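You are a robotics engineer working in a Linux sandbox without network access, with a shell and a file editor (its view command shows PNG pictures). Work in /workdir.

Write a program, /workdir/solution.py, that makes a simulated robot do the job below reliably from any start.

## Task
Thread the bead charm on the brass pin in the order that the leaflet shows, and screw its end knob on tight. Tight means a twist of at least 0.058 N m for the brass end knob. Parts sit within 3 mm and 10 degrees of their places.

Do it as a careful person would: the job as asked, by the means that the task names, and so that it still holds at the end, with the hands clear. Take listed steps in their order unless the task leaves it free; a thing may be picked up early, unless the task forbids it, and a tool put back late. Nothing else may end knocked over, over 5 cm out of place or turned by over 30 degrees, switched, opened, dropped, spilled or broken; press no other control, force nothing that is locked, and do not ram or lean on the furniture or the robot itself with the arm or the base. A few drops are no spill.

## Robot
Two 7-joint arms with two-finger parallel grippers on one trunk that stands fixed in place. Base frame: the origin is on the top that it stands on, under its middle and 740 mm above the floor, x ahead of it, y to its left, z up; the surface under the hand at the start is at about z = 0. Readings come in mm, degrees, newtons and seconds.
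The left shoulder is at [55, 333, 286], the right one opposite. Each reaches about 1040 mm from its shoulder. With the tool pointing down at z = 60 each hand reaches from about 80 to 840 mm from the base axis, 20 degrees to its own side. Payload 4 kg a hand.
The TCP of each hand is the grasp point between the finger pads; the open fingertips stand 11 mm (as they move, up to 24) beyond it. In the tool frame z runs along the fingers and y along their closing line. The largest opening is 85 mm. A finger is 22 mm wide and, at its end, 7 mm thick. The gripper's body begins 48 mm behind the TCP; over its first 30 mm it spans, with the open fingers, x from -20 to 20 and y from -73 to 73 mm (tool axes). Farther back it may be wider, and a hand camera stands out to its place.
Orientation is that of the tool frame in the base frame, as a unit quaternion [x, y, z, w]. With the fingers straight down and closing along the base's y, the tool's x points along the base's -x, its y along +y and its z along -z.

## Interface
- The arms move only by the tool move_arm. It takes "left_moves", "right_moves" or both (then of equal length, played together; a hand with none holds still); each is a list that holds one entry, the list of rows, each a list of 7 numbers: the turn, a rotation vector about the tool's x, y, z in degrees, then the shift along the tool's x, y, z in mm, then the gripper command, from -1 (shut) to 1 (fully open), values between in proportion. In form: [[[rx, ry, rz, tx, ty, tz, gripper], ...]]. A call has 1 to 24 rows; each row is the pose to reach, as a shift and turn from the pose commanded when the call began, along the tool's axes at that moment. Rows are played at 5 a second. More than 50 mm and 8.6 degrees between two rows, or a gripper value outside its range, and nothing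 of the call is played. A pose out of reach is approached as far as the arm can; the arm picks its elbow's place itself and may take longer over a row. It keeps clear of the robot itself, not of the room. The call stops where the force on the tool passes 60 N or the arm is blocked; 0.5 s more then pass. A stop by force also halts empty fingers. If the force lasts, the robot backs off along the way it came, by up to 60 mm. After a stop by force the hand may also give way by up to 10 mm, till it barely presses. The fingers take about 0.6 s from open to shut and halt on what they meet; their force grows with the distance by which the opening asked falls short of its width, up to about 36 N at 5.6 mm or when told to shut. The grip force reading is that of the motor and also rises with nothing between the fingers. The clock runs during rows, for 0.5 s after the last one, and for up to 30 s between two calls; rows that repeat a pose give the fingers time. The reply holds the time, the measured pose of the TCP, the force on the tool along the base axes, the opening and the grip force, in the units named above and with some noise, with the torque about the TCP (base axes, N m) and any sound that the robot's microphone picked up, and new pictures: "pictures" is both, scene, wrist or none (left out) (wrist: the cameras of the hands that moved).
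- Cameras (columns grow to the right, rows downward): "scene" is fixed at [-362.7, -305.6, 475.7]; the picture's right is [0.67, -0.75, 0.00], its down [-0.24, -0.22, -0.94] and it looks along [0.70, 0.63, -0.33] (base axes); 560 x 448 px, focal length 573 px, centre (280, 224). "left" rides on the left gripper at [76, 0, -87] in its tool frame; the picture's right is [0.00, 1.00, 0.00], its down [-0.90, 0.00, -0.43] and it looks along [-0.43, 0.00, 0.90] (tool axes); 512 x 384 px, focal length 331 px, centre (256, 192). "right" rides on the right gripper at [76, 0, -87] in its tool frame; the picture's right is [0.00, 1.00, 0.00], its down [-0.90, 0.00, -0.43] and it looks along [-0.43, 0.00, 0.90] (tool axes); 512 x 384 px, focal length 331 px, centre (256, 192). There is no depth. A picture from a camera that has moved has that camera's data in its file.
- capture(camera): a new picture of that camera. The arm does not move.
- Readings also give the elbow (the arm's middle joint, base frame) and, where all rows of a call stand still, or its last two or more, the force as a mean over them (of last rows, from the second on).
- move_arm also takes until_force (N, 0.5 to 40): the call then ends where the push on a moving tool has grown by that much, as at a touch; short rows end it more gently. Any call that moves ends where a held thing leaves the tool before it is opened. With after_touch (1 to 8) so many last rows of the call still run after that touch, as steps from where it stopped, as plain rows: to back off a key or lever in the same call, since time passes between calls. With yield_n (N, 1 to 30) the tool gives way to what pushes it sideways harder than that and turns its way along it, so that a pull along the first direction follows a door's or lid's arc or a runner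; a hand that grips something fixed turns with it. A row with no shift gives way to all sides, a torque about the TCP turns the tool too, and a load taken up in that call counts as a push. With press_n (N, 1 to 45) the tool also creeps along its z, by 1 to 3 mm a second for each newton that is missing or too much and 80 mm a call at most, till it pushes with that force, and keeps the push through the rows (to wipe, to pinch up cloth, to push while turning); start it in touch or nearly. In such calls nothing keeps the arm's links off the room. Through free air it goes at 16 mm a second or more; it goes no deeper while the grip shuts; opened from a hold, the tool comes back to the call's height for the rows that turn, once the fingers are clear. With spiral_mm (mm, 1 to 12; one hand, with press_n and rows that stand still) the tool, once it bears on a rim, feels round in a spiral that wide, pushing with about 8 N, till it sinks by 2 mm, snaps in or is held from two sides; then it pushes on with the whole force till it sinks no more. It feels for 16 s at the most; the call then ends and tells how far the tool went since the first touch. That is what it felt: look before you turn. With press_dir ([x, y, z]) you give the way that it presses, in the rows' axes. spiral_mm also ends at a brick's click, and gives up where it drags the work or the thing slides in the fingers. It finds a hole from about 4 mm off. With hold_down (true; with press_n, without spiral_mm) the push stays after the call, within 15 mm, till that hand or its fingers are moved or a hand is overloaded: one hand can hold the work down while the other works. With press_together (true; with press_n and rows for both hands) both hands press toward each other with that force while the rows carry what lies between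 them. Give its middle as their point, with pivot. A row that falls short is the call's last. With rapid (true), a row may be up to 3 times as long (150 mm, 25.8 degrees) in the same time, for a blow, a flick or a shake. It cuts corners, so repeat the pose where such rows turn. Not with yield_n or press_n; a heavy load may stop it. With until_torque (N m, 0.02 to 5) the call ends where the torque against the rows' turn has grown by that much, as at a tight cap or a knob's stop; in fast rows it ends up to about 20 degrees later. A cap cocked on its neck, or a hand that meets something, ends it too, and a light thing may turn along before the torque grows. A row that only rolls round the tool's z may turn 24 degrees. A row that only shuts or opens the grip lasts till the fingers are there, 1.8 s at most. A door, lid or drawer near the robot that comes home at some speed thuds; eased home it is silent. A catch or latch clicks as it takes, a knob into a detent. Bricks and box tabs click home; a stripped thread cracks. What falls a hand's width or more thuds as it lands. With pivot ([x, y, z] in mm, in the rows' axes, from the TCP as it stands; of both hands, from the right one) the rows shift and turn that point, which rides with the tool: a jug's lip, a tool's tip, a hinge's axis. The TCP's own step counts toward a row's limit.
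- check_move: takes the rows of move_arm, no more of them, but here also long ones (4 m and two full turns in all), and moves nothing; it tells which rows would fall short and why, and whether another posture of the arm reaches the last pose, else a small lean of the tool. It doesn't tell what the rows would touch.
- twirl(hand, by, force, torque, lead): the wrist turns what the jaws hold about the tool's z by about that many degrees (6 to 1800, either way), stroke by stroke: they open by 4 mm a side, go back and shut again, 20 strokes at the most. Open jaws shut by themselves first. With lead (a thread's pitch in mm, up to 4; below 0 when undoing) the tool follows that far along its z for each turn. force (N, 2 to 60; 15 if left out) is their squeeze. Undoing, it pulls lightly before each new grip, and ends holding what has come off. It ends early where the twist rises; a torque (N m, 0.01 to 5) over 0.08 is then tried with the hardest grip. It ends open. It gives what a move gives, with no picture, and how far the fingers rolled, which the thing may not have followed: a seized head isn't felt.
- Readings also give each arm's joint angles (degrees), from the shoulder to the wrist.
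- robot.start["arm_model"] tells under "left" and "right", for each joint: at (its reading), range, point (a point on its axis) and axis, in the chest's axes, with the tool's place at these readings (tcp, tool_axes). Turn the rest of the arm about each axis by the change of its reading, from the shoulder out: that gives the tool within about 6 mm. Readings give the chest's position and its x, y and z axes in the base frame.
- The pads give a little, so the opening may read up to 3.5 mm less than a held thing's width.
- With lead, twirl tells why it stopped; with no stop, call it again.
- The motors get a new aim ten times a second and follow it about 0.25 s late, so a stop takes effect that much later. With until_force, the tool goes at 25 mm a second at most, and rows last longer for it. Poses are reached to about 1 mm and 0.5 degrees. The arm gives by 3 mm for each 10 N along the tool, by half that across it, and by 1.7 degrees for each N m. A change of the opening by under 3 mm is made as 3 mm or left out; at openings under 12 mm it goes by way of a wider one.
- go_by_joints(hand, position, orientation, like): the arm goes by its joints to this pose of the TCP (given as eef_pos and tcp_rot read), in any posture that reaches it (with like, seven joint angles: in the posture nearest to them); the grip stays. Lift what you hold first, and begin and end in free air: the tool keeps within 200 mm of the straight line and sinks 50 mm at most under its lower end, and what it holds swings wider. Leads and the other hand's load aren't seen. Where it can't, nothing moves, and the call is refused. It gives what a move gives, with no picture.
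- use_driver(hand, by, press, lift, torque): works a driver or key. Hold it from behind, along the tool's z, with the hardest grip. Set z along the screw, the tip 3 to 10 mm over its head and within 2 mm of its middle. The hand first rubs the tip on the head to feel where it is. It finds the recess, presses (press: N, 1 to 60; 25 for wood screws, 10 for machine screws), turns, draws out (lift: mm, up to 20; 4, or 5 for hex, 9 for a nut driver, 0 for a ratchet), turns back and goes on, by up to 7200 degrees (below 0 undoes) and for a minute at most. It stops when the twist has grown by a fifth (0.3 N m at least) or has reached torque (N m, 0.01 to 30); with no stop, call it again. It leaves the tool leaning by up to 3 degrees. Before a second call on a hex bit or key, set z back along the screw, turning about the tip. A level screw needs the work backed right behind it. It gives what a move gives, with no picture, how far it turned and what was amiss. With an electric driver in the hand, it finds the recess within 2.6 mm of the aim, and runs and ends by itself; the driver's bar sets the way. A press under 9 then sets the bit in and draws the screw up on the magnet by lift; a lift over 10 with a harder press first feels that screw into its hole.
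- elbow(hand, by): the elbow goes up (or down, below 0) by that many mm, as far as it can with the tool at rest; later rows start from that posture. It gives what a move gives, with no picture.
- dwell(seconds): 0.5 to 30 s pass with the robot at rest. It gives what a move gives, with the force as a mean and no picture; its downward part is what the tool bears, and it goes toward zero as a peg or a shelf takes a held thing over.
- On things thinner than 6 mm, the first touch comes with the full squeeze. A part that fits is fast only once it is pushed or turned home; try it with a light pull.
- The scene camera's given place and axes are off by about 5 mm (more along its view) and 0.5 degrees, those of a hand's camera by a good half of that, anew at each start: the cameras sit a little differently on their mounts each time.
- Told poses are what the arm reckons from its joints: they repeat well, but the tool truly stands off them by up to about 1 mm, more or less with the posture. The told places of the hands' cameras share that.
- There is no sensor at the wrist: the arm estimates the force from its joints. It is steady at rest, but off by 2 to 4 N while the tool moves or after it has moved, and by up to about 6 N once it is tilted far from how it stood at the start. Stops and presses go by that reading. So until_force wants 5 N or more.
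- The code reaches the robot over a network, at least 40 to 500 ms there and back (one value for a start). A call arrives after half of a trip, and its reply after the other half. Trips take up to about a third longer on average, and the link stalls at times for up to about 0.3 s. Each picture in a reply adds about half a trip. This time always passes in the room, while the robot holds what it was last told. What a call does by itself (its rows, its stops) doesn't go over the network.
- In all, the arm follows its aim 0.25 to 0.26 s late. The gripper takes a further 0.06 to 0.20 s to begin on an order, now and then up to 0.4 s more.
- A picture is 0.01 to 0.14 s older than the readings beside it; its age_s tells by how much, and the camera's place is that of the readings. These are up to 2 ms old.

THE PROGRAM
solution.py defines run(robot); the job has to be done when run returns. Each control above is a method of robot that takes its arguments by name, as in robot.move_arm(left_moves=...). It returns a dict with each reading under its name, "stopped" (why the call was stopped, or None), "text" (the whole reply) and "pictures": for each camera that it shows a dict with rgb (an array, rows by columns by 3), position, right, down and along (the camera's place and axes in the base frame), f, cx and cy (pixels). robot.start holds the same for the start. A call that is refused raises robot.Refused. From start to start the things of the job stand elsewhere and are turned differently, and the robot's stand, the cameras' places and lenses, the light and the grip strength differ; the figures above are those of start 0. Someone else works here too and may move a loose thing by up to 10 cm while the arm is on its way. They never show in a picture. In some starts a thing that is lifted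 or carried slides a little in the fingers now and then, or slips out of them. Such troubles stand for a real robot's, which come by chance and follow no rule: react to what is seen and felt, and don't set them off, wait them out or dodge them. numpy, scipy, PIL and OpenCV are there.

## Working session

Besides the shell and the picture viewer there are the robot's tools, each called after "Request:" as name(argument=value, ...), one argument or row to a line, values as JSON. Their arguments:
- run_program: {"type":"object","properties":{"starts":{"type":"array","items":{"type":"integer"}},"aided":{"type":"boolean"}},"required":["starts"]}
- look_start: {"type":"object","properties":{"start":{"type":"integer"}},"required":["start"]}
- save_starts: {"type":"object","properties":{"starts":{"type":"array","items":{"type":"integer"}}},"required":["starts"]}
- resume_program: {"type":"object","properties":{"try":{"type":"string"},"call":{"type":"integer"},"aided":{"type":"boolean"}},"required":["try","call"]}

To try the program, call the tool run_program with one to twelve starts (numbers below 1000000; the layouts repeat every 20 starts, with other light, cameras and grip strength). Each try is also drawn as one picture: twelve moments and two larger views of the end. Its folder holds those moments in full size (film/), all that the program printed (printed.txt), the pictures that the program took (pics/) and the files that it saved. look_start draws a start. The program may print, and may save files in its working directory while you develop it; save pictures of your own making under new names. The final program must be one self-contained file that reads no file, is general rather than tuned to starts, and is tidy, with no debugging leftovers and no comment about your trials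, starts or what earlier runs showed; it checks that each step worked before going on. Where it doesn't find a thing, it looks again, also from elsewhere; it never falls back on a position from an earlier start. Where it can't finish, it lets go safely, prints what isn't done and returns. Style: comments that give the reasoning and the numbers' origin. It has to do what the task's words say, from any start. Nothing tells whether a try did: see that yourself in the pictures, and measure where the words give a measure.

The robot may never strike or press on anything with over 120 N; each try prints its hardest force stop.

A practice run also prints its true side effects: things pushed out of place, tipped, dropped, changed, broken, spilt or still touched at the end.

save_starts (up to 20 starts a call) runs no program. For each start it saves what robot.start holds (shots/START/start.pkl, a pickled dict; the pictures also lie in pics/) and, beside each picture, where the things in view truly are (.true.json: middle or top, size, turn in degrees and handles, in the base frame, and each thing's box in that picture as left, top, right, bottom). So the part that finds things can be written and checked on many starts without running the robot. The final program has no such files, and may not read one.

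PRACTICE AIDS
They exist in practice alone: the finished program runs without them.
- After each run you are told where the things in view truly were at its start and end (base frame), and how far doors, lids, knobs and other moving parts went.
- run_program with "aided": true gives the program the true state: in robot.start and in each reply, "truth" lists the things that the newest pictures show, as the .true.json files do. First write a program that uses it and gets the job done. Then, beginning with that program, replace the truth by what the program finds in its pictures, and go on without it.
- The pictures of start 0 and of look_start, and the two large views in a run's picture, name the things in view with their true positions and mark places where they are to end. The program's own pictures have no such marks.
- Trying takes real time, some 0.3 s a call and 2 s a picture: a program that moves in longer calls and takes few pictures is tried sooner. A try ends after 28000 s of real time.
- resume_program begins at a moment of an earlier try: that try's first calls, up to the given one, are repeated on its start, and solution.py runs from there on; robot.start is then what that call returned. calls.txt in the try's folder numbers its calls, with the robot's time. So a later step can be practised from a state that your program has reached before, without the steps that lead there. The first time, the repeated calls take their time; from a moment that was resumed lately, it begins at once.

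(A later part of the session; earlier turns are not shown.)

```bash
cd /workdir && ls && cat src/a_head.py src/b_arm.py src/c_bench.py
```

```text
build.py
calib.pkl
calib1.py
cam.py
colstat.py
debug.py
explib.py
lib.py
mont.py
obstest.py
pics
plantest.py
ptest.py
runs
shots
simik.py
solution.py
src
start0
t1.py
truth.py
v
vtest.py
"""Thread the bead charm on the brass pin and screw its end knob on.

Lengths are in mm and angles in degrees, in the base frame unless said otherwise.
"""
from collections import namedtuple
from itertools import combinations

import cv2
import numpy as np
from scipy.spatial.transform import Rotation

UP = np.array([0.0, 0.0, 1.0])


class GiveUp(Exception):
    """The job cannot go on; the message says why."""


class Retry(Exception):
    """One attempt failed, and another may work; the message says why."""


def unit(v):
    return v / np.linalg.norm(v, axis=-1, keepdims=True)


# ----------------------------------------------------------------------------- arms
# A hand's pose is (x, y, z, yaw, tilt), with the closing line always level. At yaw 0
# the camera is on the -x side; a positive tilt leans the hand over to the camera's side.

def orientation(yaw, tilt):
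    """Tool axes (as columns) for one or many pairs of yaw and tilt."""
    a, t = np.radians(np.broadcast_arrays(yaw, tilt))
    side = np.stack([-np.cos(a), -np.sin(a), 0 * a], -1)
    y = np.stack([-np.sin(a), np.cos(a), 0 * a], -1)
    z = -np.sin(t)[..., None] * side - np.cos(t)[..., None] * UP
    return np.stack([np.cross(y, z), y, z], -1)


def between(a, b, step=45.0, turn=8.0):
    """Poses on the straight way from a to b, spaced within a row's 50 mm and 8.6 degrees."""
    d = b - a
    n = max(np.linalg.norm(d[..., :3], axis=-1).max() / step,
            np.linalg.norm(d[..., 3:], axis=-1).max() / turn, 1.0)
    n = int(np.ceil(n))
    return [a + d * (k + 1) / n for k in range(n)]


class Arm:
    """One arm: its readings, its moves, and a model that foretells its posture."""

    def __init__(self, job, name):
        self.job, self.name = job, name
        model = job.robot.start["arm_model"][name]
        chest = np.array(job.robot.start["chest position"])
        self.at, self.limits = np.array(model["at"]), np.array(model["range"])
        self.points, self.axes = np.array(model["point"]) + chest, unit(np.array(model["axis"]))
        self.tool = np.array(model["tcp"]) + chest, np.array(model["tool_axes"]).T
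        self.grip = 1.0
        self.camera_shift, self.camera_turn = np.zeros(3), np.zeros(3)
        self.yaw = 360.0 if name == "left" else 0.0
        self.read(job.robot.start)

    def read(self, reply):
        self.tcp = np.array(reply[self.name + "_eef_pos"], float)
        self.frame = Rotation.from_quat(reply[self.name + "_tcp_rot"]).as_matrix()
        self.joints = np.array(reply[self.name + "_joint angles"], float)
        self.width = reply[self.name + "_width"]

    @property
    def pose(self):
        """The measured pose, its yaw counted on from the last one asked for."""
        x, y, z = self.frame.T
        yaw = self.yaw + (np.degrees(np.arctan2(-y[0], y[1])) - self.yaw + 180) % 360 - 180
        return np.array([*self.tcp, yaw, np.degrees(np.arctan2(-x[2], -z[2]))])

    def forward(self, joints):
        """TCP, tool axes, joint points and joint axes for many postures at once."""
        n = len(joints)
        turn, shift = np.tile(np.eye(3), (n, 1, 1)), np.zeros((n, 3))
        own = Rotation.from_rotvec((np.radians(joints - self.at)[..., None] * self.axes)
                                   .reshape(-1, 3)).as_matrix().reshape(n, 7, 3, 3)
        points, axes = np.empty((n, 7, 3)), np.empty((n, 7, 3))
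        for k in range(7):
            points[:, k], axes[:, k] = turn @ self.points[k] + shift, turn @ self.axes[k]
            turn = turn @ own[:, k]
            shift = points[:, k] - turn @ self.points[k]
        return turn @ self.tool[0] + shift, turn @ self.tool[1], points, axes

    def solve(self, joints, poses, rounds=3):
        """Postures for these poses by the least joint motion, which is how the arm picks its
        elbow's place away from its stops; also how far each falls short, in mm."""
        joints, goal = joints.copy(), orientation(poses[:, 3], poses[:, 4])
        for k in range(rounds + 1):
            tcp, frame, points, axes = self.forward(joints)
            miss = np.c_[(poses[:, :3] - tcp) / 300,
                         Rotation.from_matrix(goal @ frame.transpose(0, 2, 1)).as_rotvec()]
            if k == rounds:
                return joints, points, 300 * np.linalg.norm(miss, axis=1)
            jac = np.concatenate([np.cross(axes, tcp[:, None] - points) / 300, axes], 2)
            gram = jac.transpose(0, 2, 1) @ jac + 1e-3 * np.eye(6)
            step = np.degrees(jac @ np.linalg.solve(gram, miss[..., None]))[..., 0]
            joints += step / np.maximum(1, np.abs(step).max(1, keepdims=True) / 20)

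    def can_follow(self, ways, joints):
        """For ways[n, waypoint, 5]: whether the arm gets along each from this posture, within
        its joints' ranges and clear of the room and of the other arm."""
        joints, last = np.tile(joints, (len(ways), 1)), ways[:, 0]
        # The elbow joint may come close to its stop; near the others the arm swings its elbow.
        spare = np.array([12, 10, 12, 2.5, 12, 8, 15])
        good = np.ones(len(ways), bool)
        for k in range(1, ways.shape[1]):
            for poses in between(last, ways[:, k], 60, 15):
                joints, points, short = self.solve(joints, poses)
                good &= (short < 3) & (joints > self.limits[:, 0] + spare).all(1)
                good &= (joints < self.limits[:, 1] - spare).all(1)
                good &= self.job.bench.arm_room(poses, points, self.name) > 0
            last = ways[:, k]
        return good

    def move(self, *poses, opening=None, step=45.0, wait=0, **options):
        """Go through these poses on straight lines; the reply tells whether it was stopped."""
        if opening is not None:
            self.grip = float(np.clip(opening / 42.5 - 1, -1, 1))
        todo, last = [], self.pose
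        for pose in poses:
            todo += between(last, np.array(pose, float), step)
            last = todo[-1]
        todo += [last] * wait
        while True:
            part, todo = np.array(todo[:20]), todo[20:]
            turns = Rotation.from_matrix(self.frame.T @ orientation(part[:, 3], part[:, 4]))
            rows = np.c_[turns.as_rotvec(degrees=True), (part[:, :3] - self.tcp) @ self.frame,
                         np.full(len(part), self.grip)]
            self.yaw = part[-1, 3]
            reply = self.job.call("move_arm", **{self.name + "_moves": [rows.tolist()]}, **options)
            if reply["stopped"] or not todo:
                return reply

    def go(self, *poses, **options):
        """A move through free air, which has to arrive."""
        reply = self.move(*poses, **options)
        if reply["stopped"] or np.linalg.norm(self.tcp - np.array(poses[-1])[:3]) > 8:
            raise Retry(f"the {self.name} arm did not get through: {reply['stopped']}")
        return reply

    def posture(self, pose, like):
        """The posture nearest to like that has the hand at this pose."""
        return self.solve(np.array([like], float), np.array([pose], float), 40)[0][0]

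    def swing(self, joints, yaw):
        """Go into a posture by the joints, in free air; yaw is the hand's there."""
        tcp, frame, _, _ = self.forward(joints[None])
        reply = self.job.call("go_by_joints", hand=self.name, position=tcp[0].tolist(), like=joints.tolist(),
                              orientation=Rotation.from_matrix(frame[0]).as_quat().tolist())
        self.yaw = yaw
        if reply["stopped"]:
            raise Retry(f"the {self.name} arm did not get through: {reply['stopped']}")

    def view(self):
        reply = self.job.call("capture", camera=self.name)
        return View(reply["pictures"][self.name], self)



# ----------------------------------------------------------------------------- what is in the way

# Heights over the bench, as measured from pictures of the kit.
PIN_TOP, COLLAR_TOP = 163.0, 29.0   # the pin's tip; the collar on which the beads stand
CHARM_TOP = 173.0       # the top of the knob when it is screwed home
BOARD_TOP = 11.0        # a bead board; its pegs stand 5 mm higher
PLATE_TOP, BLOCK_TOP = 7.5, 25.0    # the pin holder's two steps
LEAFLET_RUN = 0.73      # the leaflet leans back by this much for each mm of height
FINGERTIP = 24.3        # how far the nearly shut fingertips stand beyond the TCP
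TRAVEL = 225.0          # a TCP height at which fingers and load pass over the pin


def hand_boxes(opening):
    """The hand as boxes (low corner, high corner) in the tool frame, for y >= 0; the other
    half is its mirror image. From the data sheet and from photographs of the hand; all but
    the fingers are 4 to 6 mm larger than life, as a margin."""
    g = opening / 2
    return np.array([
        [[-11, g, -14], [11, g + 7.5, FINGERTIP]],      # pad
        [[-9, g, -14], [9, g + 13, 18]],                # the pad's carrier
        [[-19, g - 2, -40], [19, g + 42, -9]],          # lower links
        [[-25, 0, -105], [25, 74, -36]],                # palm and upper links
        [[-44, 0, -190], [44, 44, -95]],                # body
        [[-63, 0, -125], [-30, 20, -78]],               # connector
        [[40, 0, -128], [104, 21, -78]],                # camera
        [[30, 0, -176], [86, 54, -128]],                # the wrist's own sensor housing
        [[-52, 0, -310], [52, 52, -190]],               # wrist
    ], float)


def depth_in(outline, xy):
    """How far a place lies inside an outline; negative outside."""
    return cv2.pointPolygonTest(outline, (float(xy[0]), float(xy[1])), True)


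def slab(centre, half_x, half_y, top):
    x, y = np.meshgrid(np.linspace(-half_x, half_x, 13), np.linspace(-half_y, half_y, 21))
    return np.c_[x.ravel() + centre[0], y.ravel() + centre[1], np.full(x.size, top), np.zeros(x.size)]


class Bench:
    """The room round the job: the wall on the left, the leaflet ahead, and what stands between."""

    def __init__(self, arms):
        self.arms = arms
        self.pin = None                     # x, y
        self.wall = self.leaflet = None     # the wall's y; x and slant of the leaflet's foot
        self.boards, self.pegs = [], np.zeros((0, 2))   # outlines; x, y
        self.foreign = []                   # outlines of boards that carry another kit
        self.parts = {}                     # loose parts by name
        self.stack = COLLAR_TOP             # top of what is on the pin

    def set_boards(self, rectangles):
        """A bead board is 104 by 160 mm, with six pegs at 52 mm from each other."""
        self.boards, self.foreign, self.pegs = [], [], np.zeros((0, 2))
        for middle, sides, turn in rectangles:
            if sides[0] > sides[1]:
                sides, turn = sides[::-1], turn + 90
            if np.abs(np.subtract(sides, (104, 160))).max() < 14:
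                self.boards.append(cv2.boxPoints((middle, (104, 160), turn)))
                for size in ((52, 104), (52, 0)):
                    self.pegs = np.r_[self.pegs, cv2.boxPoints((middle, size, turn))]
            else:
                self.boards.append(cv2.boxPoints((middle, sides, turn)))
                if abs(middle[1] - self.pin[1]) > 250:
                    self.foreign.append(self.boards[-1])

    def leaflet_x(self, y, z):
        return self.leaflet[0] + self.leaflet[1] * (y - self.pin[1]) + LEAFLET_RUN * z

    def support(self, xy):
        """Height of the surface on which a part with its centre at this place stands."""
        dx, dy = np.abs(xy[:2] - self.pin)
        if dx < 26 and dy < 50:
            return BLOCK_TOP if dy < 34 else PLATE_TOP
        return BOARD_TOP if any(depth_in(board, xy) > -2 for board in self.boards) else 0.0

    def settle(self, view, part):
        """Move a part along the line of sight, down to the first surface that would carry it."""
        for z in (BLOCK_TOP, BOARD_TOP, PLATE_TOP, 0.0):
            centre = view.level(part.centre, z + rest_height(part.kind, part.axis))
            if self.support(centre) >= z:
                return part._replace(centre=centre)

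    def may_lie(self, view, spot, margin):
        """Whether what shows at this spot may be a loose part, and is not on the leaflet, on
        the wall, on the pin or on another kit's board."""
        heights = np.arange(BLOCK_TOP, self.stack + 1, 2.0)
        return (spot[0] < self.leaflet_x(spot[1], 0) + margin and spot[1] < self.wall + 5 + margin
                and all(np.linalg.norm(view.level(spot, z)[:2] - self.pin) > 12 for z in heights)
                and all(depth_in(board, view.level(spot, z)) < 0 for board in self.foreign for z in (10, 70)))

    def obstacles(self, near, skip=None):
        """Balls (x, y, z, radius) that stand for the things round a place."""
        z = np.arange(BLOCK_TOP, PIN_TOP + 1, 4.0)
        balls = [np.c_[np.tile(self.pin, (len(z), 1)), z, np.where(z < self.stack, 13.0, 4.0)],
                 slab(self.pin, 24, 48.5, PLATE_TOP), slab(self.pin, 24, 33.5, BLOCK_TOP),
                 [[self.pin[0], self.pin[1] + dy, PLATE_TOP - 1, 4.0] for dy in (-41, 41)],
                 np.c_[self.pegs, np.tile([BOARD_TOP + 3.5, 2.0], (len(self.pegs), 1))],
                 [[*p.centre, p.kind.radius + 1] for name, p in self.parts.items() if name != skip]]
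        for outline in self.boards:
            ring = outline.reshape(-1, 2)
            for a, b in zip(ring, np.roll(ring, 1, 0)):
                edge = np.linspace(a, b, int(np.linalg.norm(b - a) / 3) + 2)
                balls.append(np.c_[edge, np.tile([BOARD_TOP - 0.5, 0.0], (len(edge), 1))])
        for outline in self.foreign:        # whatever stands there is taken as 90 mm high
            spots = lattice(*[np.arange(a, b, 15) for a, b in zip(outline.min(0), outline.max(0))])
            balls.append([[*xy, 70.0, 20.0] for xy in spots.reshape(-1, 2) if depth_in(outline, xy) > 30])
        balls = np.concatenate([np.reshape(b, (-1, 4)) for b in balls])
        # Only the fingers come down to low things; tall ones count within the camera's sweep.
        balls = balls[np.linalg.norm(balls[:, :2] - near[:2], axis=1) < np.where(balls[:, 2] > 20, 200, 70)]
        # The robot's own feet: the two arms' columns, and the trunk with its plate.
        feet = [[*arm.points[0, :2], z, 58.0] for arm in self.arms.values() for z in range(0, 330, 30)]
        return np.r_[balls, feet, [[x, 0, z, 55.0] for x in (0, 45) for z in (30, 80)]]

    def plane_room(self, poses, opening):
        """The least gap from the hand to the wall, the leaflet and, its fingers apart, the boards."""
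        corners = np.array([lattice(*zip(low * [1, 0, 1] - high * [0, 1, 0], high)).reshape(-1, 3)
                            for low, high in hand_boxes(opening)]).reshape(-1, 3)
        x, y, z = (orientation(poses[:, 3], poses[:, 4]) @ corners.T + poses[:, :3, None]).transpose(1, 0, 2)
        gap = np.minimum(self.wall - y, (self.leaflet_x(y, z) - x) / np.hypot(1, LEAFLET_RUN))
        return np.minimum(gap.min(1), z[:, 16:].min(1) - BOARD_TOP)

    def hand_room(self, poses, opening, skip=None):
        """The least gap between the hand and anything else, for many poses round one place."""
        balls = self.obstacles(poses[:, :3].mean(0), skip).astype(np.float32)
        local = np.float32((balls[None, :, :3] - poses[:, None, :3]) @ orientation(poses[:, 3], poses[:, 4]))
        local[..., 1] = np.abs(local[..., 1])
        room = self.plane_room(poses, opening)
        for low, high in np.float32(hand_boxes(opening)):
            out = np.maximum(low - local, local - high)
            gap = np.linalg.norm(np.maximum(out, 0), axis=2) + np.minimum(out.max(2), 0)
            room = np.minimum(room, (gap - balls[:, 3]).min(1))
        return room

    def arm_room(self, poses, points, name):
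        """The least gap of an arm, its links as balls of 60 mm, to the room and the other arm."""
        def chain(p, tcp, frames):
            t = np.linspace(0, 1, 5)[:, None]
            links = [p[:, a, None] * (1 - t) + p[:, b, None] * t for a, b in ((2, 3), (3, 5), (5, 6))]
            hand = np.array([[0, 0, -20], [0, 0, -80], [50, 0, -110]]) @ frames.transpose(0, 2, 1)
            return np.concatenate(links + [tcp[:, None] + hand], 1)
        other = self.arms["right" if name == "left" else "left"]
        tcp, frames, joints, _ = other.forward(other.joints[None])
        own = chain(points, poses[:, :3], orientation(poses[:, 3], poses[:, 4]))
        theirs = np.r_[chain(joints, tcp, frames)[0], joints[0, :2]]
        apart = np.linalg.norm(own[:, :, None] - theirs, axis=3).min((1, 2)) - 125
        return np.minimum.reduce([apart, self.wall - own[:, :-3, 1].max(1) - 65, self.plane_room(poses, 24)])

    def free_spot(self, skip):
        """A bare place, far from everything, where the left hand can come straight down."""
        spots = self.pin + lattice(np.arange(-180.0, 200, 10), np.arange(-270.0, 150, 10)).reshape(-1, 2)
        from_base = np.linalg.norm(spots - self.arms["left"].points[0, :2], axis=1)
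        gaps = [[-depth_in(board, xy) for xy in spots] for board in self.boards]
        gaps += [np.linalg.norm(spots - p.centre[:2], axis=1) - 12 for name, p in self.parts.items() if name != skip]
        gaps += [np.linalg.norm(spots - self.pin, axis=1) - 70, self.leaflet_x(spots[:, 1], 0) - 25 - spots[:, 0],
                 from_base - 240, 600 - from_base, spots[:, 0] - 130]
        return spots[np.min(gaps, axis=0).argmax()]
```

```bash
cd /workdir && cat src/d_sight.py
```

```text
# ----------------------------------------------------------------------------- the parts
# A colour is (log brightness, log red/green, log blue/green), each against the grey bench in
# the same picture, which takes out the camera's exposure and cast. Sizes and colours are
# those of the kit's parts as the hand cameras measure them.

Kind = namedtuple("Kind", "name radius height shape colour")
BEADS = [
    Kind("turquoise bead", 9.0, 16, "round", (-0.40, -0.88, 0.02)),
    Kind("china bead", 8.0, 20, "barrel", (0.15, 0.02, 0.0)),
    Kind("agate bead", 11.5, 21, "round", (-0.77, 1.10, -0.09)),
    Kind("walnut bead", 10.5, 18, "cut", (-0.78, 0.29, -0.22)),
    Kind("jade bead", 10.5, 19, "round", (-0.53, -0.57, -0.60)),
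    Kind("amber bead", 10.0, 18, "cut", (-0.27, 0.25, -1.15)),
    Kind("obsidian bead", 8.5, 15, "round", (-1.29, 0.03, 0.02)),
    Kind("quartz bead", 8.0, 20, "barrel", (0.10, 0.38, 0.12)),
    Kind("glass bead", 10.5, 19, "round", (-0.54, -0.36, 0.78)),
    Kind("amethyst bead", 9.0, 16, "round", (-0.40, 0.43, 0.70)),
]
KNOB = Kind("end knob", 8.0, 17, "knob", (-0.57, 0.23, -0.83))
WOOD, HOLDER = (0.20, 0.12, -0.22), (-0.62, 0.26, -0.17)

# A part as seen: axis is its bore (on the knob it points to the dome).
# An outline that lies on clear edges scores 0.6 to 0.8, and a dark bore adds up to 0.3.
Part = namedtuple("Part", "kind centre axis score")
FAINT, CLEAR = 0.42, 0.62


def ring(n):
    a = np.linspace(0, 2 * np.pi, n, endpoint=False)
    return np.c_[np.cos(a), np.sin(a)]


def across(axes):
    """Two unit vectors at right angles to each axis and to each other."""
    first = unit(np.cross(axes, np.where(np.abs(axes[..., :1]) < 0.8, [1.0, 0, 0], [0, 1.0, 0])))
    return np.stack([first, np.cross(axes, first)], -2)


def surface(kind, axes):
    """Points on a part's surface, from its centre, for each of these axes."""
    h = np.array([-1, -0.85, -0.6, -0.28, 0, 0.28, 0.6, 0.85, 1])
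    r = {"round": np.sqrt(np.abs(1 - (h * kind.height / 2 / kind.radius) ** 2)),
         "barrel": 1 - 0.33 * h ** 2,
         "cut": np.interp(np.abs(h), [0.28, 1], [0.98, 0.46]),
         "knob": np.sqrt(1 - np.clip((h - 0.35) / 0.66, 0, 1) ** 2)}[kind.shape]
    rings = (ring(20) @ across(axes))[:, None] * (kind.radius * r)[:, None, None]
    return (rings + axes[:, None, None] * (h * kind.height / 2)[:, None, None]).reshape(len(axes), -1, 3)


def rest_height(kind, axis):
    """How high a part's centre is over the surface that it lies on."""
    return -surface(kind, axis[None])[0, :, 2].min()


def mismatch(colours, colour):
    """Distance from a known colour, in units of its spread: shade changes the brightness by
    about 0.3, and the tint by a fifth of itself."""
    spread = 0.06 + 0.22 * np.hypot(*colour[1:])
    return np.linalg.norm((colours - np.float32(colour)) / np.float32([0.3, spread, spread]), axis=-1)


def contrast(a, b):
    """Difference of two colours; tint counts for more than brightness, as shadows lack it."""
    return np.linalg.norm((a - b) * np.float32([1, 1.5, 1.5]), axis=-1)


# ----------------------------------------------------------------------------- pictures

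def sample(image, pixels):
    """The image at these (column, row) places, interpolated; any shape of array."""
    flat = pixels.reshape(-1, 2).astype(np.float32)
    padded = np.pad(flat, ((0, -len(flat) % 1024), (0, 0))).reshape(-1, 1024, 2)
    values = cv2.remap(image, padded, None, cv2.INTER_LINEAR, borderMode=cv2.BORDER_REPLICATE)
    return values.reshape(-1, *image.shape[2:])[:len(flat)].reshape(*pixels.shape[:-1], *image.shape[2:])


def lattice(*ranges):
    return np.stack(np.meshgrid(*ranges, indexing="ij"), -1)


class View:
    """A hand camera's picture with its geometry, corrected for how the camera truly sits."""

    def __init__(self, picture, arm):
        self.tcp, self.frame = arm.tcp, arm.frame
        self.eye = np.array(picture["position"], float) + arm.frame @ arm.camera_shift
        self.axes = np.array([picture["right"], picture["down"], picture["along"]], float).T
        self.f, self.middle = picture["f"], np.array([picture["cx"], picture["cy"]]) - 0.5
        rgb = np.log(cv2.GaussianBlur(picture["rgb"].astype(np.float32), (0, 0), 0.6) + 8)
        colours = np.stack([rgb.mean(2), rgb[..., 0] - rgb[..., 1], rgb[..., 2] - rgb[..., 1]], -1)
        self.clear = np.ones(rgb.shape[:2], np.float32)     # 0 where the own fingers are
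        for low, high in hand_boxes(arm.width)[:3]:
            for side in (-1, 1):
                corners = lattice(*zip(low, high)).reshape(-1, 3) * [1, side, 1]
                hull = cv2.convexHull(np.int32(self.pixel(arm.tcp + corners @ arm.frame.T)))
                cv2.fillConvexPoly(self.clear, hull, 0.0)
        # Bench, wall and paper are all grey; wood differs by over 0.3 between red and blue.
        grey = (self.clear > 0) & (np.abs(colours[..., 1] - colours[..., 2] - 0.05) < 0.2)
        self.colours = colours - np.median(colours[grey] if grey.any() else colours[0], axis=0)
        self.turn(arm.camera_turn)

    def turn(self, by):
        """Turn the camera about the TCP, which leaves the fingers where they are in the picture."""
        turn = Rotation.from_rotvec(self.frame @ by).as_matrix()
        self.eye, self.axes = self.tcp + turn @ (self.eye - self.tcp), turn @ self.axes

    def pixel(self, points):
        local = (points - self.eye) @ self.axes
        return self.middle + self.f * local[..., :2] / np.maximum(local[..., 2:], 1.0)

    def ray(self, pixel):
        return unit(self.axes @ np.append((pixel - self.middle) / self.f, 1))

    def level(self, point, z):
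        """Where the line of sight through a point is at height z."""
        return self.eye + (point - self.eye) * (z - self.eye[2]) / (point[2] - self.eye[2])

    def look(self, points):
        """The colours at these points, and whether each is in view."""
        pixels = self.pixel(points)
        inside = ((pixels > 1) & (pixels < 2 * self.middle - 1)).all(-1)
        return sample(self.colours, pixels), inside & (sample(self.clear, pixels) > 0.5)


def camera_shift(view):
    """Where the camera truly sits, against its told place, in the tool frame. Its mount is off
    by some millimetres, but the open fingers are in each picture: shift the camera till their
    edges fall where the picture has them."""
    # Edges of one finger in the tool frame, y from the pad's face: from, to, the lighter side.
    edges = np.array([[(-10.8, 0, 5), (-10.8, 0, -18), (0, -1, 0)],
                      [(-5, 0, 10.85), (6, 0, 10.85), (0, -1, 0)],
                      [(11, 1.45, 5), (11, 1.45, -23), (0, 1, 0)],
                      [(11, 2.5, -26.5), (11, 6.3, -26.5), (0, 0, 1)],
                      [(11, 6.65, 2), (11, 6.65, -23), (0, -1, 0)]])
    edges[:, :2, 1] += 42.6
    edges = np.r_[edges, edges * [1, -1, 1]] @ view.frame.T
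    points = view.tcp + np.linspace(edges[:, 0], edges[:, 1], 10)
    pixels = view.pixel(points)
    normal = unit(pixels[-1] - pixels[0])[:, ::-1] * [1, -1]
    normal *= np.sign(((view.pixel(points[0] + edges[:, 2]) - pixels[0]) * normal).sum(1))[:, None]
    light, offset = np.ascontiguousarray(view.colours[..., 0]), np.zeros(3)
    for step, n, width in ((1, 9, 2), (0.4, 3, 1), (0.15, 3, 1), (0.05, 3, 1)):
        tries = offset + step * lattice(*[np.arange(-n, n + 1)] * 3).reshape(-1, 3)
        pixels = view.pixel(points - (tries @ view.frame.T)[:, None, None])
        rise = sample(light, pixels + width * normal) - sample(light, pixels - width * normal)
        score = np.tanh(rise / 0.7).mean((1, 2))
        offset = tries[score.argmax()]
    return offset if score.max() > 0.35 else None


def camera_turn(views, sightings):
    """How the camera is turned on its mount, in radians about the tool's axes: a turn puts
    a part at different places when the hand looks at it from different sides."""
    rows, gaps = [np.eye(3) * 120], [np.zeros(3)]       # 0.5 degrees weigh as much as 1 mm
    for (a, seen_a), (b, seen_b) in combinations(zip(views, sightings), 2):
        for name in seen_a.keys() & seen_b.keys():
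            moves = []
            for view, centre in ((a, seen_a[name].centre), (b, seen_b[name].centre)):
                move, sight = np.cross(view.frame.T, centre - view.tcp), centre - view.eye
                moves.append((move - move[:, 2:] * sight / sight[2]).T)
            gap = seen_b[name].centre - seen_a[name].centre
            if np.linalg.norm(gap) < 10:
                rows.append(moves[0] - moves[1])
                gaps.append(gap)
    return np.linalg.lstsq(np.concatenate(rows), np.concatenate(gaps), rcond=None)[0]


def meet(first, a, second, b):
    """The point that two views see in the directions of a and b."""
    rays = unit(np.array([a - first.eye, b - second.eye]))
    reach = np.linalg.lstsq(np.c_[rays[0], -rays[1]], second.eye - first.eye, rcond=None)[0]
    return (first.eye + reach[0] * rays[0] + second.eye + reach[1] * rays[1]) / 2


def fit(view, kind, centre, axes, reach, bore=False):
    """Shift a part's outline across the line of sight, by up to reach mm, till it lies on the
    picture's edges; of several axes take the best. With bore, its dark hole counts too."""
    sight, distance = unit(centre - view.eye), np.linalg.norm(centre - view.eye)
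    plane, per_pixel, ways = across(sight), distance / view.f, ring(40)
    # The outline of a convex body from its extent in each direction, in the plane through it.
    points = surface(kind, axes)
    extent = ((points @ plane.T * (distance / (distance + points @ sight))[..., None]) @ ways.T).max(1)
    radii = extent[:, None, :] / np.maximum(ways @ ways.T, 0.01)
    outline, normals = radii.min(2)[..., None] * ways @ plane, ways[radii.argmin(2)] @ plane
    middle = view.pixel(centre)
    inner, outer = (view.pixel(centre + outline + s * per_pixel * normals) - middle for s in (-1.2, 1.2))
    # The bore is 5 mm wide and begins 1 mm down its countersink; round it lies the flat end.
    facing = axes @ sight
    ends = -np.sign(facing)[:, None, None] * axes[:, None]
    hole, rim = (view.pixel(centre + ends * (kind.height / 2 - depth) + r * ring(8) @ across(axes)) - middle
                 for depth, r in ((1, 1.4), (0, 4.2)))
    best = middle
    for step, n in ((1, int(reach / per_pixel) + 1), (0.25, 3)):
        tries = best + step * lattice(*[np.arange(-n, n + 1)] * 2).reshape(-1, 1, 1, 2)
        edge = contrast(sample(view.colours, tries + inner), sample(view.colours, tries + outer))
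        score = (edge / (edge + 0.3)).mean(2)
        if bore and kind is not KNOB:
            dark = (sample(view.colours, tries + rim) - sample(view.colours, tries + hole))[..., 0].mean(2)
            score += 0.3 * np.tanh(dark / 0.7) * (np.abs(facing) > 0.35)
        k, a = np.unravel_index(score.argmax(), score.shape)
        best = tries[k, 0, 0]
    return Part(kind, view.eye + distance * view.ray(best), axes[a], float(score[k, a]))


def colour_of(view, part):
    """A part's colour, from a ring between its bore and its outline."""
    spots = np.concatenate([ring(12) * part.kind.radius * r for r in (0.5, 0.7)])
    return np.median(view.look(part.centre + spots @ across(unit(part.centre - view.eye)))[0], axis=0)


def judged(view, part):
    """The part with its score lowered for a colour that is unlike its kind's."""
    return part._replace(score=part.score - 0.04 * mismatch(colour_of(view, part), part.kind.colour) ** 2)


def lie_of(view, part):
    """Fit a part's axis as well, in a close view."""
    standing = fit(view, part.kind, part.centre, UP[None], 2, bore=True)
    if part.kind is KNOB:       # it either stands on its flat end or lies on its side
        best = fit(view, KNOB, standing.centre, np.c_[ring(48), np.zeros(48)], 2)
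    else:                       # a bead may rest at any angle: steps of 12 degrees, then of 3
        axes = np.concatenate([np.c_[ring(n) * np.sin(t), np.full(n, np.cos(t))] for t in
                               np.radians(np.linspace(12, 90, 7)) for n in [int(30 * np.sin(t))]])
        best = fit(view, part.kind, standing.centre, axes, 1.2, bore=True)
        nudges = 0.05 * lattice(range(-3, 4), range(-3, 4)).reshape(-1, 2) @ across(best.axis)
        best = fit(view, part.kind, best.centre, unit(best.axis + nudges), 0.3, bore=True)
        best = best._replace(axis=best.axis * (1 if best.axis[2] >= 0 else -1))
    # Less than 14 degrees of tilt is within the flat end, where it would settle upright.
    return standing if best.axis[2] > 0.97 or best.score < standing.score + 0.02 else best


# ----------------------------------------------------------------------------- the bench from above

# The bench is mapped at 1 mm a cell, as far as the left arm reaches: x down the rows, y across.
MAP = lattice(np.arange(0.0, 720), np.arange(-280.0, 800))


def from_above(view, z):
    return view.look(np.dstack([MAP, np.full(MAP.shape[:2], float(z))]))


def share(views, z, colour, within):
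    """For each cell of the map, the share of the views that see this colour there."""
    maps = [from_above(view, z) for view in views]
    votes = sum(seen * (mismatch(colours, colour) < within) for colours, seen in maps)
    return np.float32(votes / np.maximum(sum(seen for _, seen in maps), 1))


def find_holder(views):
    """The middle of the pin's holder: a dark brown patch of 48 by 97 mm with none round it."""
    brown = share(views, 15, HOLDER, 2.0)
    inner, outer = cv2.blur(brown, (93, 48)), cv2.blur(brown, (113, 68))
    score = 2 * inner - outer * (113 * 68) / (93 * 48)
    return MAP[np.unravel_index(score.argmax(), score.shape)] if score.max() > 0.55 else None


def find_boards(views):
    """The light wooden boards, as (middle, sides, turn) of their rectangles."""
    wood = np.uint8(share(views, BOARD_TOP, WOOD, 1.3) >= 0.5)
    wood = cv2.morphologyEx(wood, cv2.MORPH_OPEN, np.ones((5, 5), np.uint8))
    wood = cv2.morphologyEx(wood, cv2.MORPH_CLOSE, np.ones((9, 9), np.uint8))
    outlines = cv2.findContours(wood, cv2.RETR_EXTERNAL, cv2.CHAIN_APPROX_SIMPLE)[0]
    return [cv2.minAreaRect(np.float32(MAP[o[:, 0, 1], o[:, 0, 0]]))
            for o in outlines if cv2.contourArea(o) > 6000]


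def find_wall(views, pin):
    """The y of the bench's left edge, which shows as a dark seam under the wall."""
    ys = pin[1] + np.arange(120.0, 420)
    points = lattice(pin[0] + np.arange(-140.0, 160, 4), ys, [0.0])[:, :, 0]
    seam, count = np.zeros(len(ys)), np.zeros(len(ys))
    for view in views:
        (left, a), (here, b), (right, c) = (view.look(points + [0, dy, 0]) for dy in (12, 0, -12))
        dip = np.clip(np.minimum(left, right)[..., 0] - here[..., 0], -0.15, 0.15)
        seam, count = seam + (dip * (a & b & c)).sum(0), count + (a & b & c).sum(0)
    seam /= np.maximum(count, 30)
    return ys[seam.argmax()] if seam.max() > 0.04 else None


def find_leaflet(views, pin):
    """The leaflet's foot, as its x abreast of the pin and its slant: the straight line ahead
    at which the bench gives way to lighter, untinted paper."""
    xs, slants, ys = pin[0] + np.arange(90.0, 320), np.arange(-0.15, 0.151, 0.01), np.arange(-150.0, 90, 5)
    x, slant, y = np.moveaxis(lattice(xs, slants, ys), -1, 0)
    points = np.stack([x + slant * y, pin[1] + y, 0 * x], -1)
    rise, count = 0, 0
    for view in views:
        (bench, a), (paper, b) = view.look(points - [3, 0, 0]), view.look(points + [3, 0, 0])
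        step = np.clip(paper[..., 0] - bench[..., 0], 0, 0.5) * (np.hypot(paper[..., 1], paper[..., 2]) < 0.12)
        rise, count = rise + (step * (a & b)).sum(2), count + (a & b).sum(2)
    rise = rise / np.maximum(count, 20)
    # The lines printed on the leaflet make such steps too, so take the first strong one.
    first = np.argmax(rise.max(1) > 0.7 * rise.max())
    k, s = np.unravel_index(rise[first:first + 5].argmax(), (5, len(slants)))
    return (xs[first + k], slants[s]) if rise.max() > 0.15 else None


def read_leaflet(view, bench):
    """The beads from the eye upward, as the leaflet's bottom panel draws the finished charm."""
    # The page up to 110 mm from its foot, at 2 cells to the mm.
    up, y = np.moveaxis(lattice(np.arange(-10, 110, 0.5), bench.pin[1] + np.arange(-250, 260, 0.5)), -1, 0)
    z = up / np.hypot(1, LEAFLET_RUN)
    page, seen = view.look(np.stack([bench.leaflet_x(y, z), y, z], -1))
    paper = cv2.GaussianBlur(cv2.dilate(cv2.blur(page[..., 0], (5, 5)), np.ones((1, 41), np.uint8)), (0, 0), 3)
    ink = np.uint8(seen & (paper - page[..., 0] > 0.55))
    # The charm is a bar of about 9 by 73 mm. Drop the panels' thin lines, bridge a white bead.
    ink = cv2.morphologyEx(ink, cv2.MORPH_OPEN, np.ones((4, 4), np.uint8))
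    gaps = cv2.morphologyEx(ink, cv2.MORPH_OPEN, np.ones((1, 36), np.uint8))
    ink = cv2.morphologyEx(ink - gaps, cv2.MORPH_CLOSE, np.ones((7, 3), np.uint8))
    bars = cv2.morphologyEx(ink, cv2.MORPH_CLOSE, np.ones((23, 5), np.uint8))
    for bar in cv2.findContours(bars, cv2.RETR_EXTERNAL, cv2.CHAIN_APPROX_NONE)[0]:
        left, foot, width, height = cv2.boundingRect(bar)
        whole_view = foot > 6 and seen[foot - 6:foot + height + 6, left:left + width].all()
        if not (125 < height < 165 and 12 < width < 36 and whole_view):
            continue
        rows, columns = np.nonzero(bars[foot:foot + height, left:left + width])
        # The charm runs from its eye, at z = 8, to the knob's top; beads begin at the collar.
        zs = np.arange(COLLAR_TOP, CHARM_TOP)
        along = (zs + 0.5 - 8) / (CHARM_TOP - 8) * height - 0.5
        line = np.c_[left + np.polyval(np.polyfit(rows, columns, 1), along), foot + along]
        beside = np.median(np.r_[sample(page, line + [24, 0]), sample(page, line - [24, 0])], axis=0)
        # The paper is 0.4 lighter than the bench, and print has 0.7 of the real tint.
        colours = (sample(page, line) - beside + [0.4, 0, 0]) / [1, 0.7, 0.7]
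        costs = [[kind.height * float(mismatch(colours[top + 4:top + kind.height - 4].mean(0), kind.colour))
                  for top in range(len(zs) - kind.height + 1)] for kind in BEADS]
        # The cheapest order for each set of beads, built up a bead at a time.
        strings, whole = {frozenset(): (0.0, 0, [])}, []
        while strings:
            longer = {}
            for used, (cost, top, order) in strings.items():
                if abs(COLLAR_TOP + top + KNOB.height - CHARM_TOP) <= 3:
                    whole.append((cost / top, order))
                for kind, own in zip(BEADS, costs):
                    if kind not in used and top < len(own):
                        new = (cost + own[top], top + kind.height, order + [kind])
                        longer[used | {kind}] = min(new, longer.get(used | {kind}, new))
            strings = longer
        cost, order = min(whole)
        print('   cost',round(cost,2),round(sorted(whole)[1][0],2),height,width)#DEBUG
        if cost < 1.3:
            return tuple(order)
    return None


def find_parts(view, bench):
    """The loose parts in a view, by name."""
    colours, seen = from_above(view, 10)
    # A part differs from its surroundings on all sides (but two: it may touch its like).
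    disc = cv2.getStructuringElement(cv2.MORPH_ELLIPSE, (13, 13)).astype(np.float32)
    inside, around = cv2.filter2D(colours, -1, disc / disc.sum()), cv2.blur(colours, (4, 4))
    blob = np.sort([contrast(inside, np.roll(around, shift, (0, 1)))
                    for shift in np.int32(np.round(15 * ring(12)))], axis=0)[2]
    blob *= cv2.erode(np.uint8(seen), np.ones((17, 17), np.uint8))
    peaks = (blob > 0.1) & (blob == cv2.dilate(blob, np.ones((9, 9), np.uint8)))
    found = {}
    for xy, colour in zip(MAP[peaks], inside[peaks]):
        starts = [bench.settle(view, Part(kind, np.append(xy, 10.0), UP, 0)) for kind in BEADS + [KNOB]
                  if mismatch(colour, kind.colour) < 3.5]
        fits = [judged(view, fit(view, p.kind, p.centre, UP[None], 4, bore=True))
                for p in starts if bench.may_lie(view, p.centre, 5)]
        for best in sorted(fits, key=lambda p: -p.score)[:1]:
            rival = found[best.kind.name].score if best.kind.name in found else FAINT
            if best.score > rival and bench.may_lie(view, best.centre, -2):
                found[best.kind.name] = bench.settle(view, best)
    return found


def find_tip(view, guess):
    """The pin's tip, within 8 mm of the guess: where a thin upright stripe ends."""
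    sight = unit(guess - view.eye)
    side = unit(np.cross(UP, sight))
    up = np.cross(sight, side)
    offsets = lattice(np.arange(-18, 10, 0.25), np.arange(-8, 8.1, 0.25))
    points = guess + offsets @ np.array([up, side])
    here, left, right = (view.look(points + d * side)[0] for d in (0, -3.8, 3.8))
    stripe = np.minimum(np.minimum(contrast(here, left), contrast(here, right)), 0.9)
    # The pin is 3.8 mm wide: average over 3 mm across, and over 8 mm below and 2 mm above.
    stripe = cv2.blur(stripe, (13, 1))
    sums = np.cumsum(stripe, axis=0)
    score = (sums[32:-8] - sums[:-40]) / 32 - (sums[40:] - sums[32:-8]) / 8
    row, column = np.unravel_index(score.argmax(), score.shape)
    if score[row, column] < 0.25:
        return None
    # The stripe ends at the far rim of the tip's flat, which is 1.3 mm from its middle.
    return points[row + 32, column] - up * 1.3 * abs(sight[2])
```

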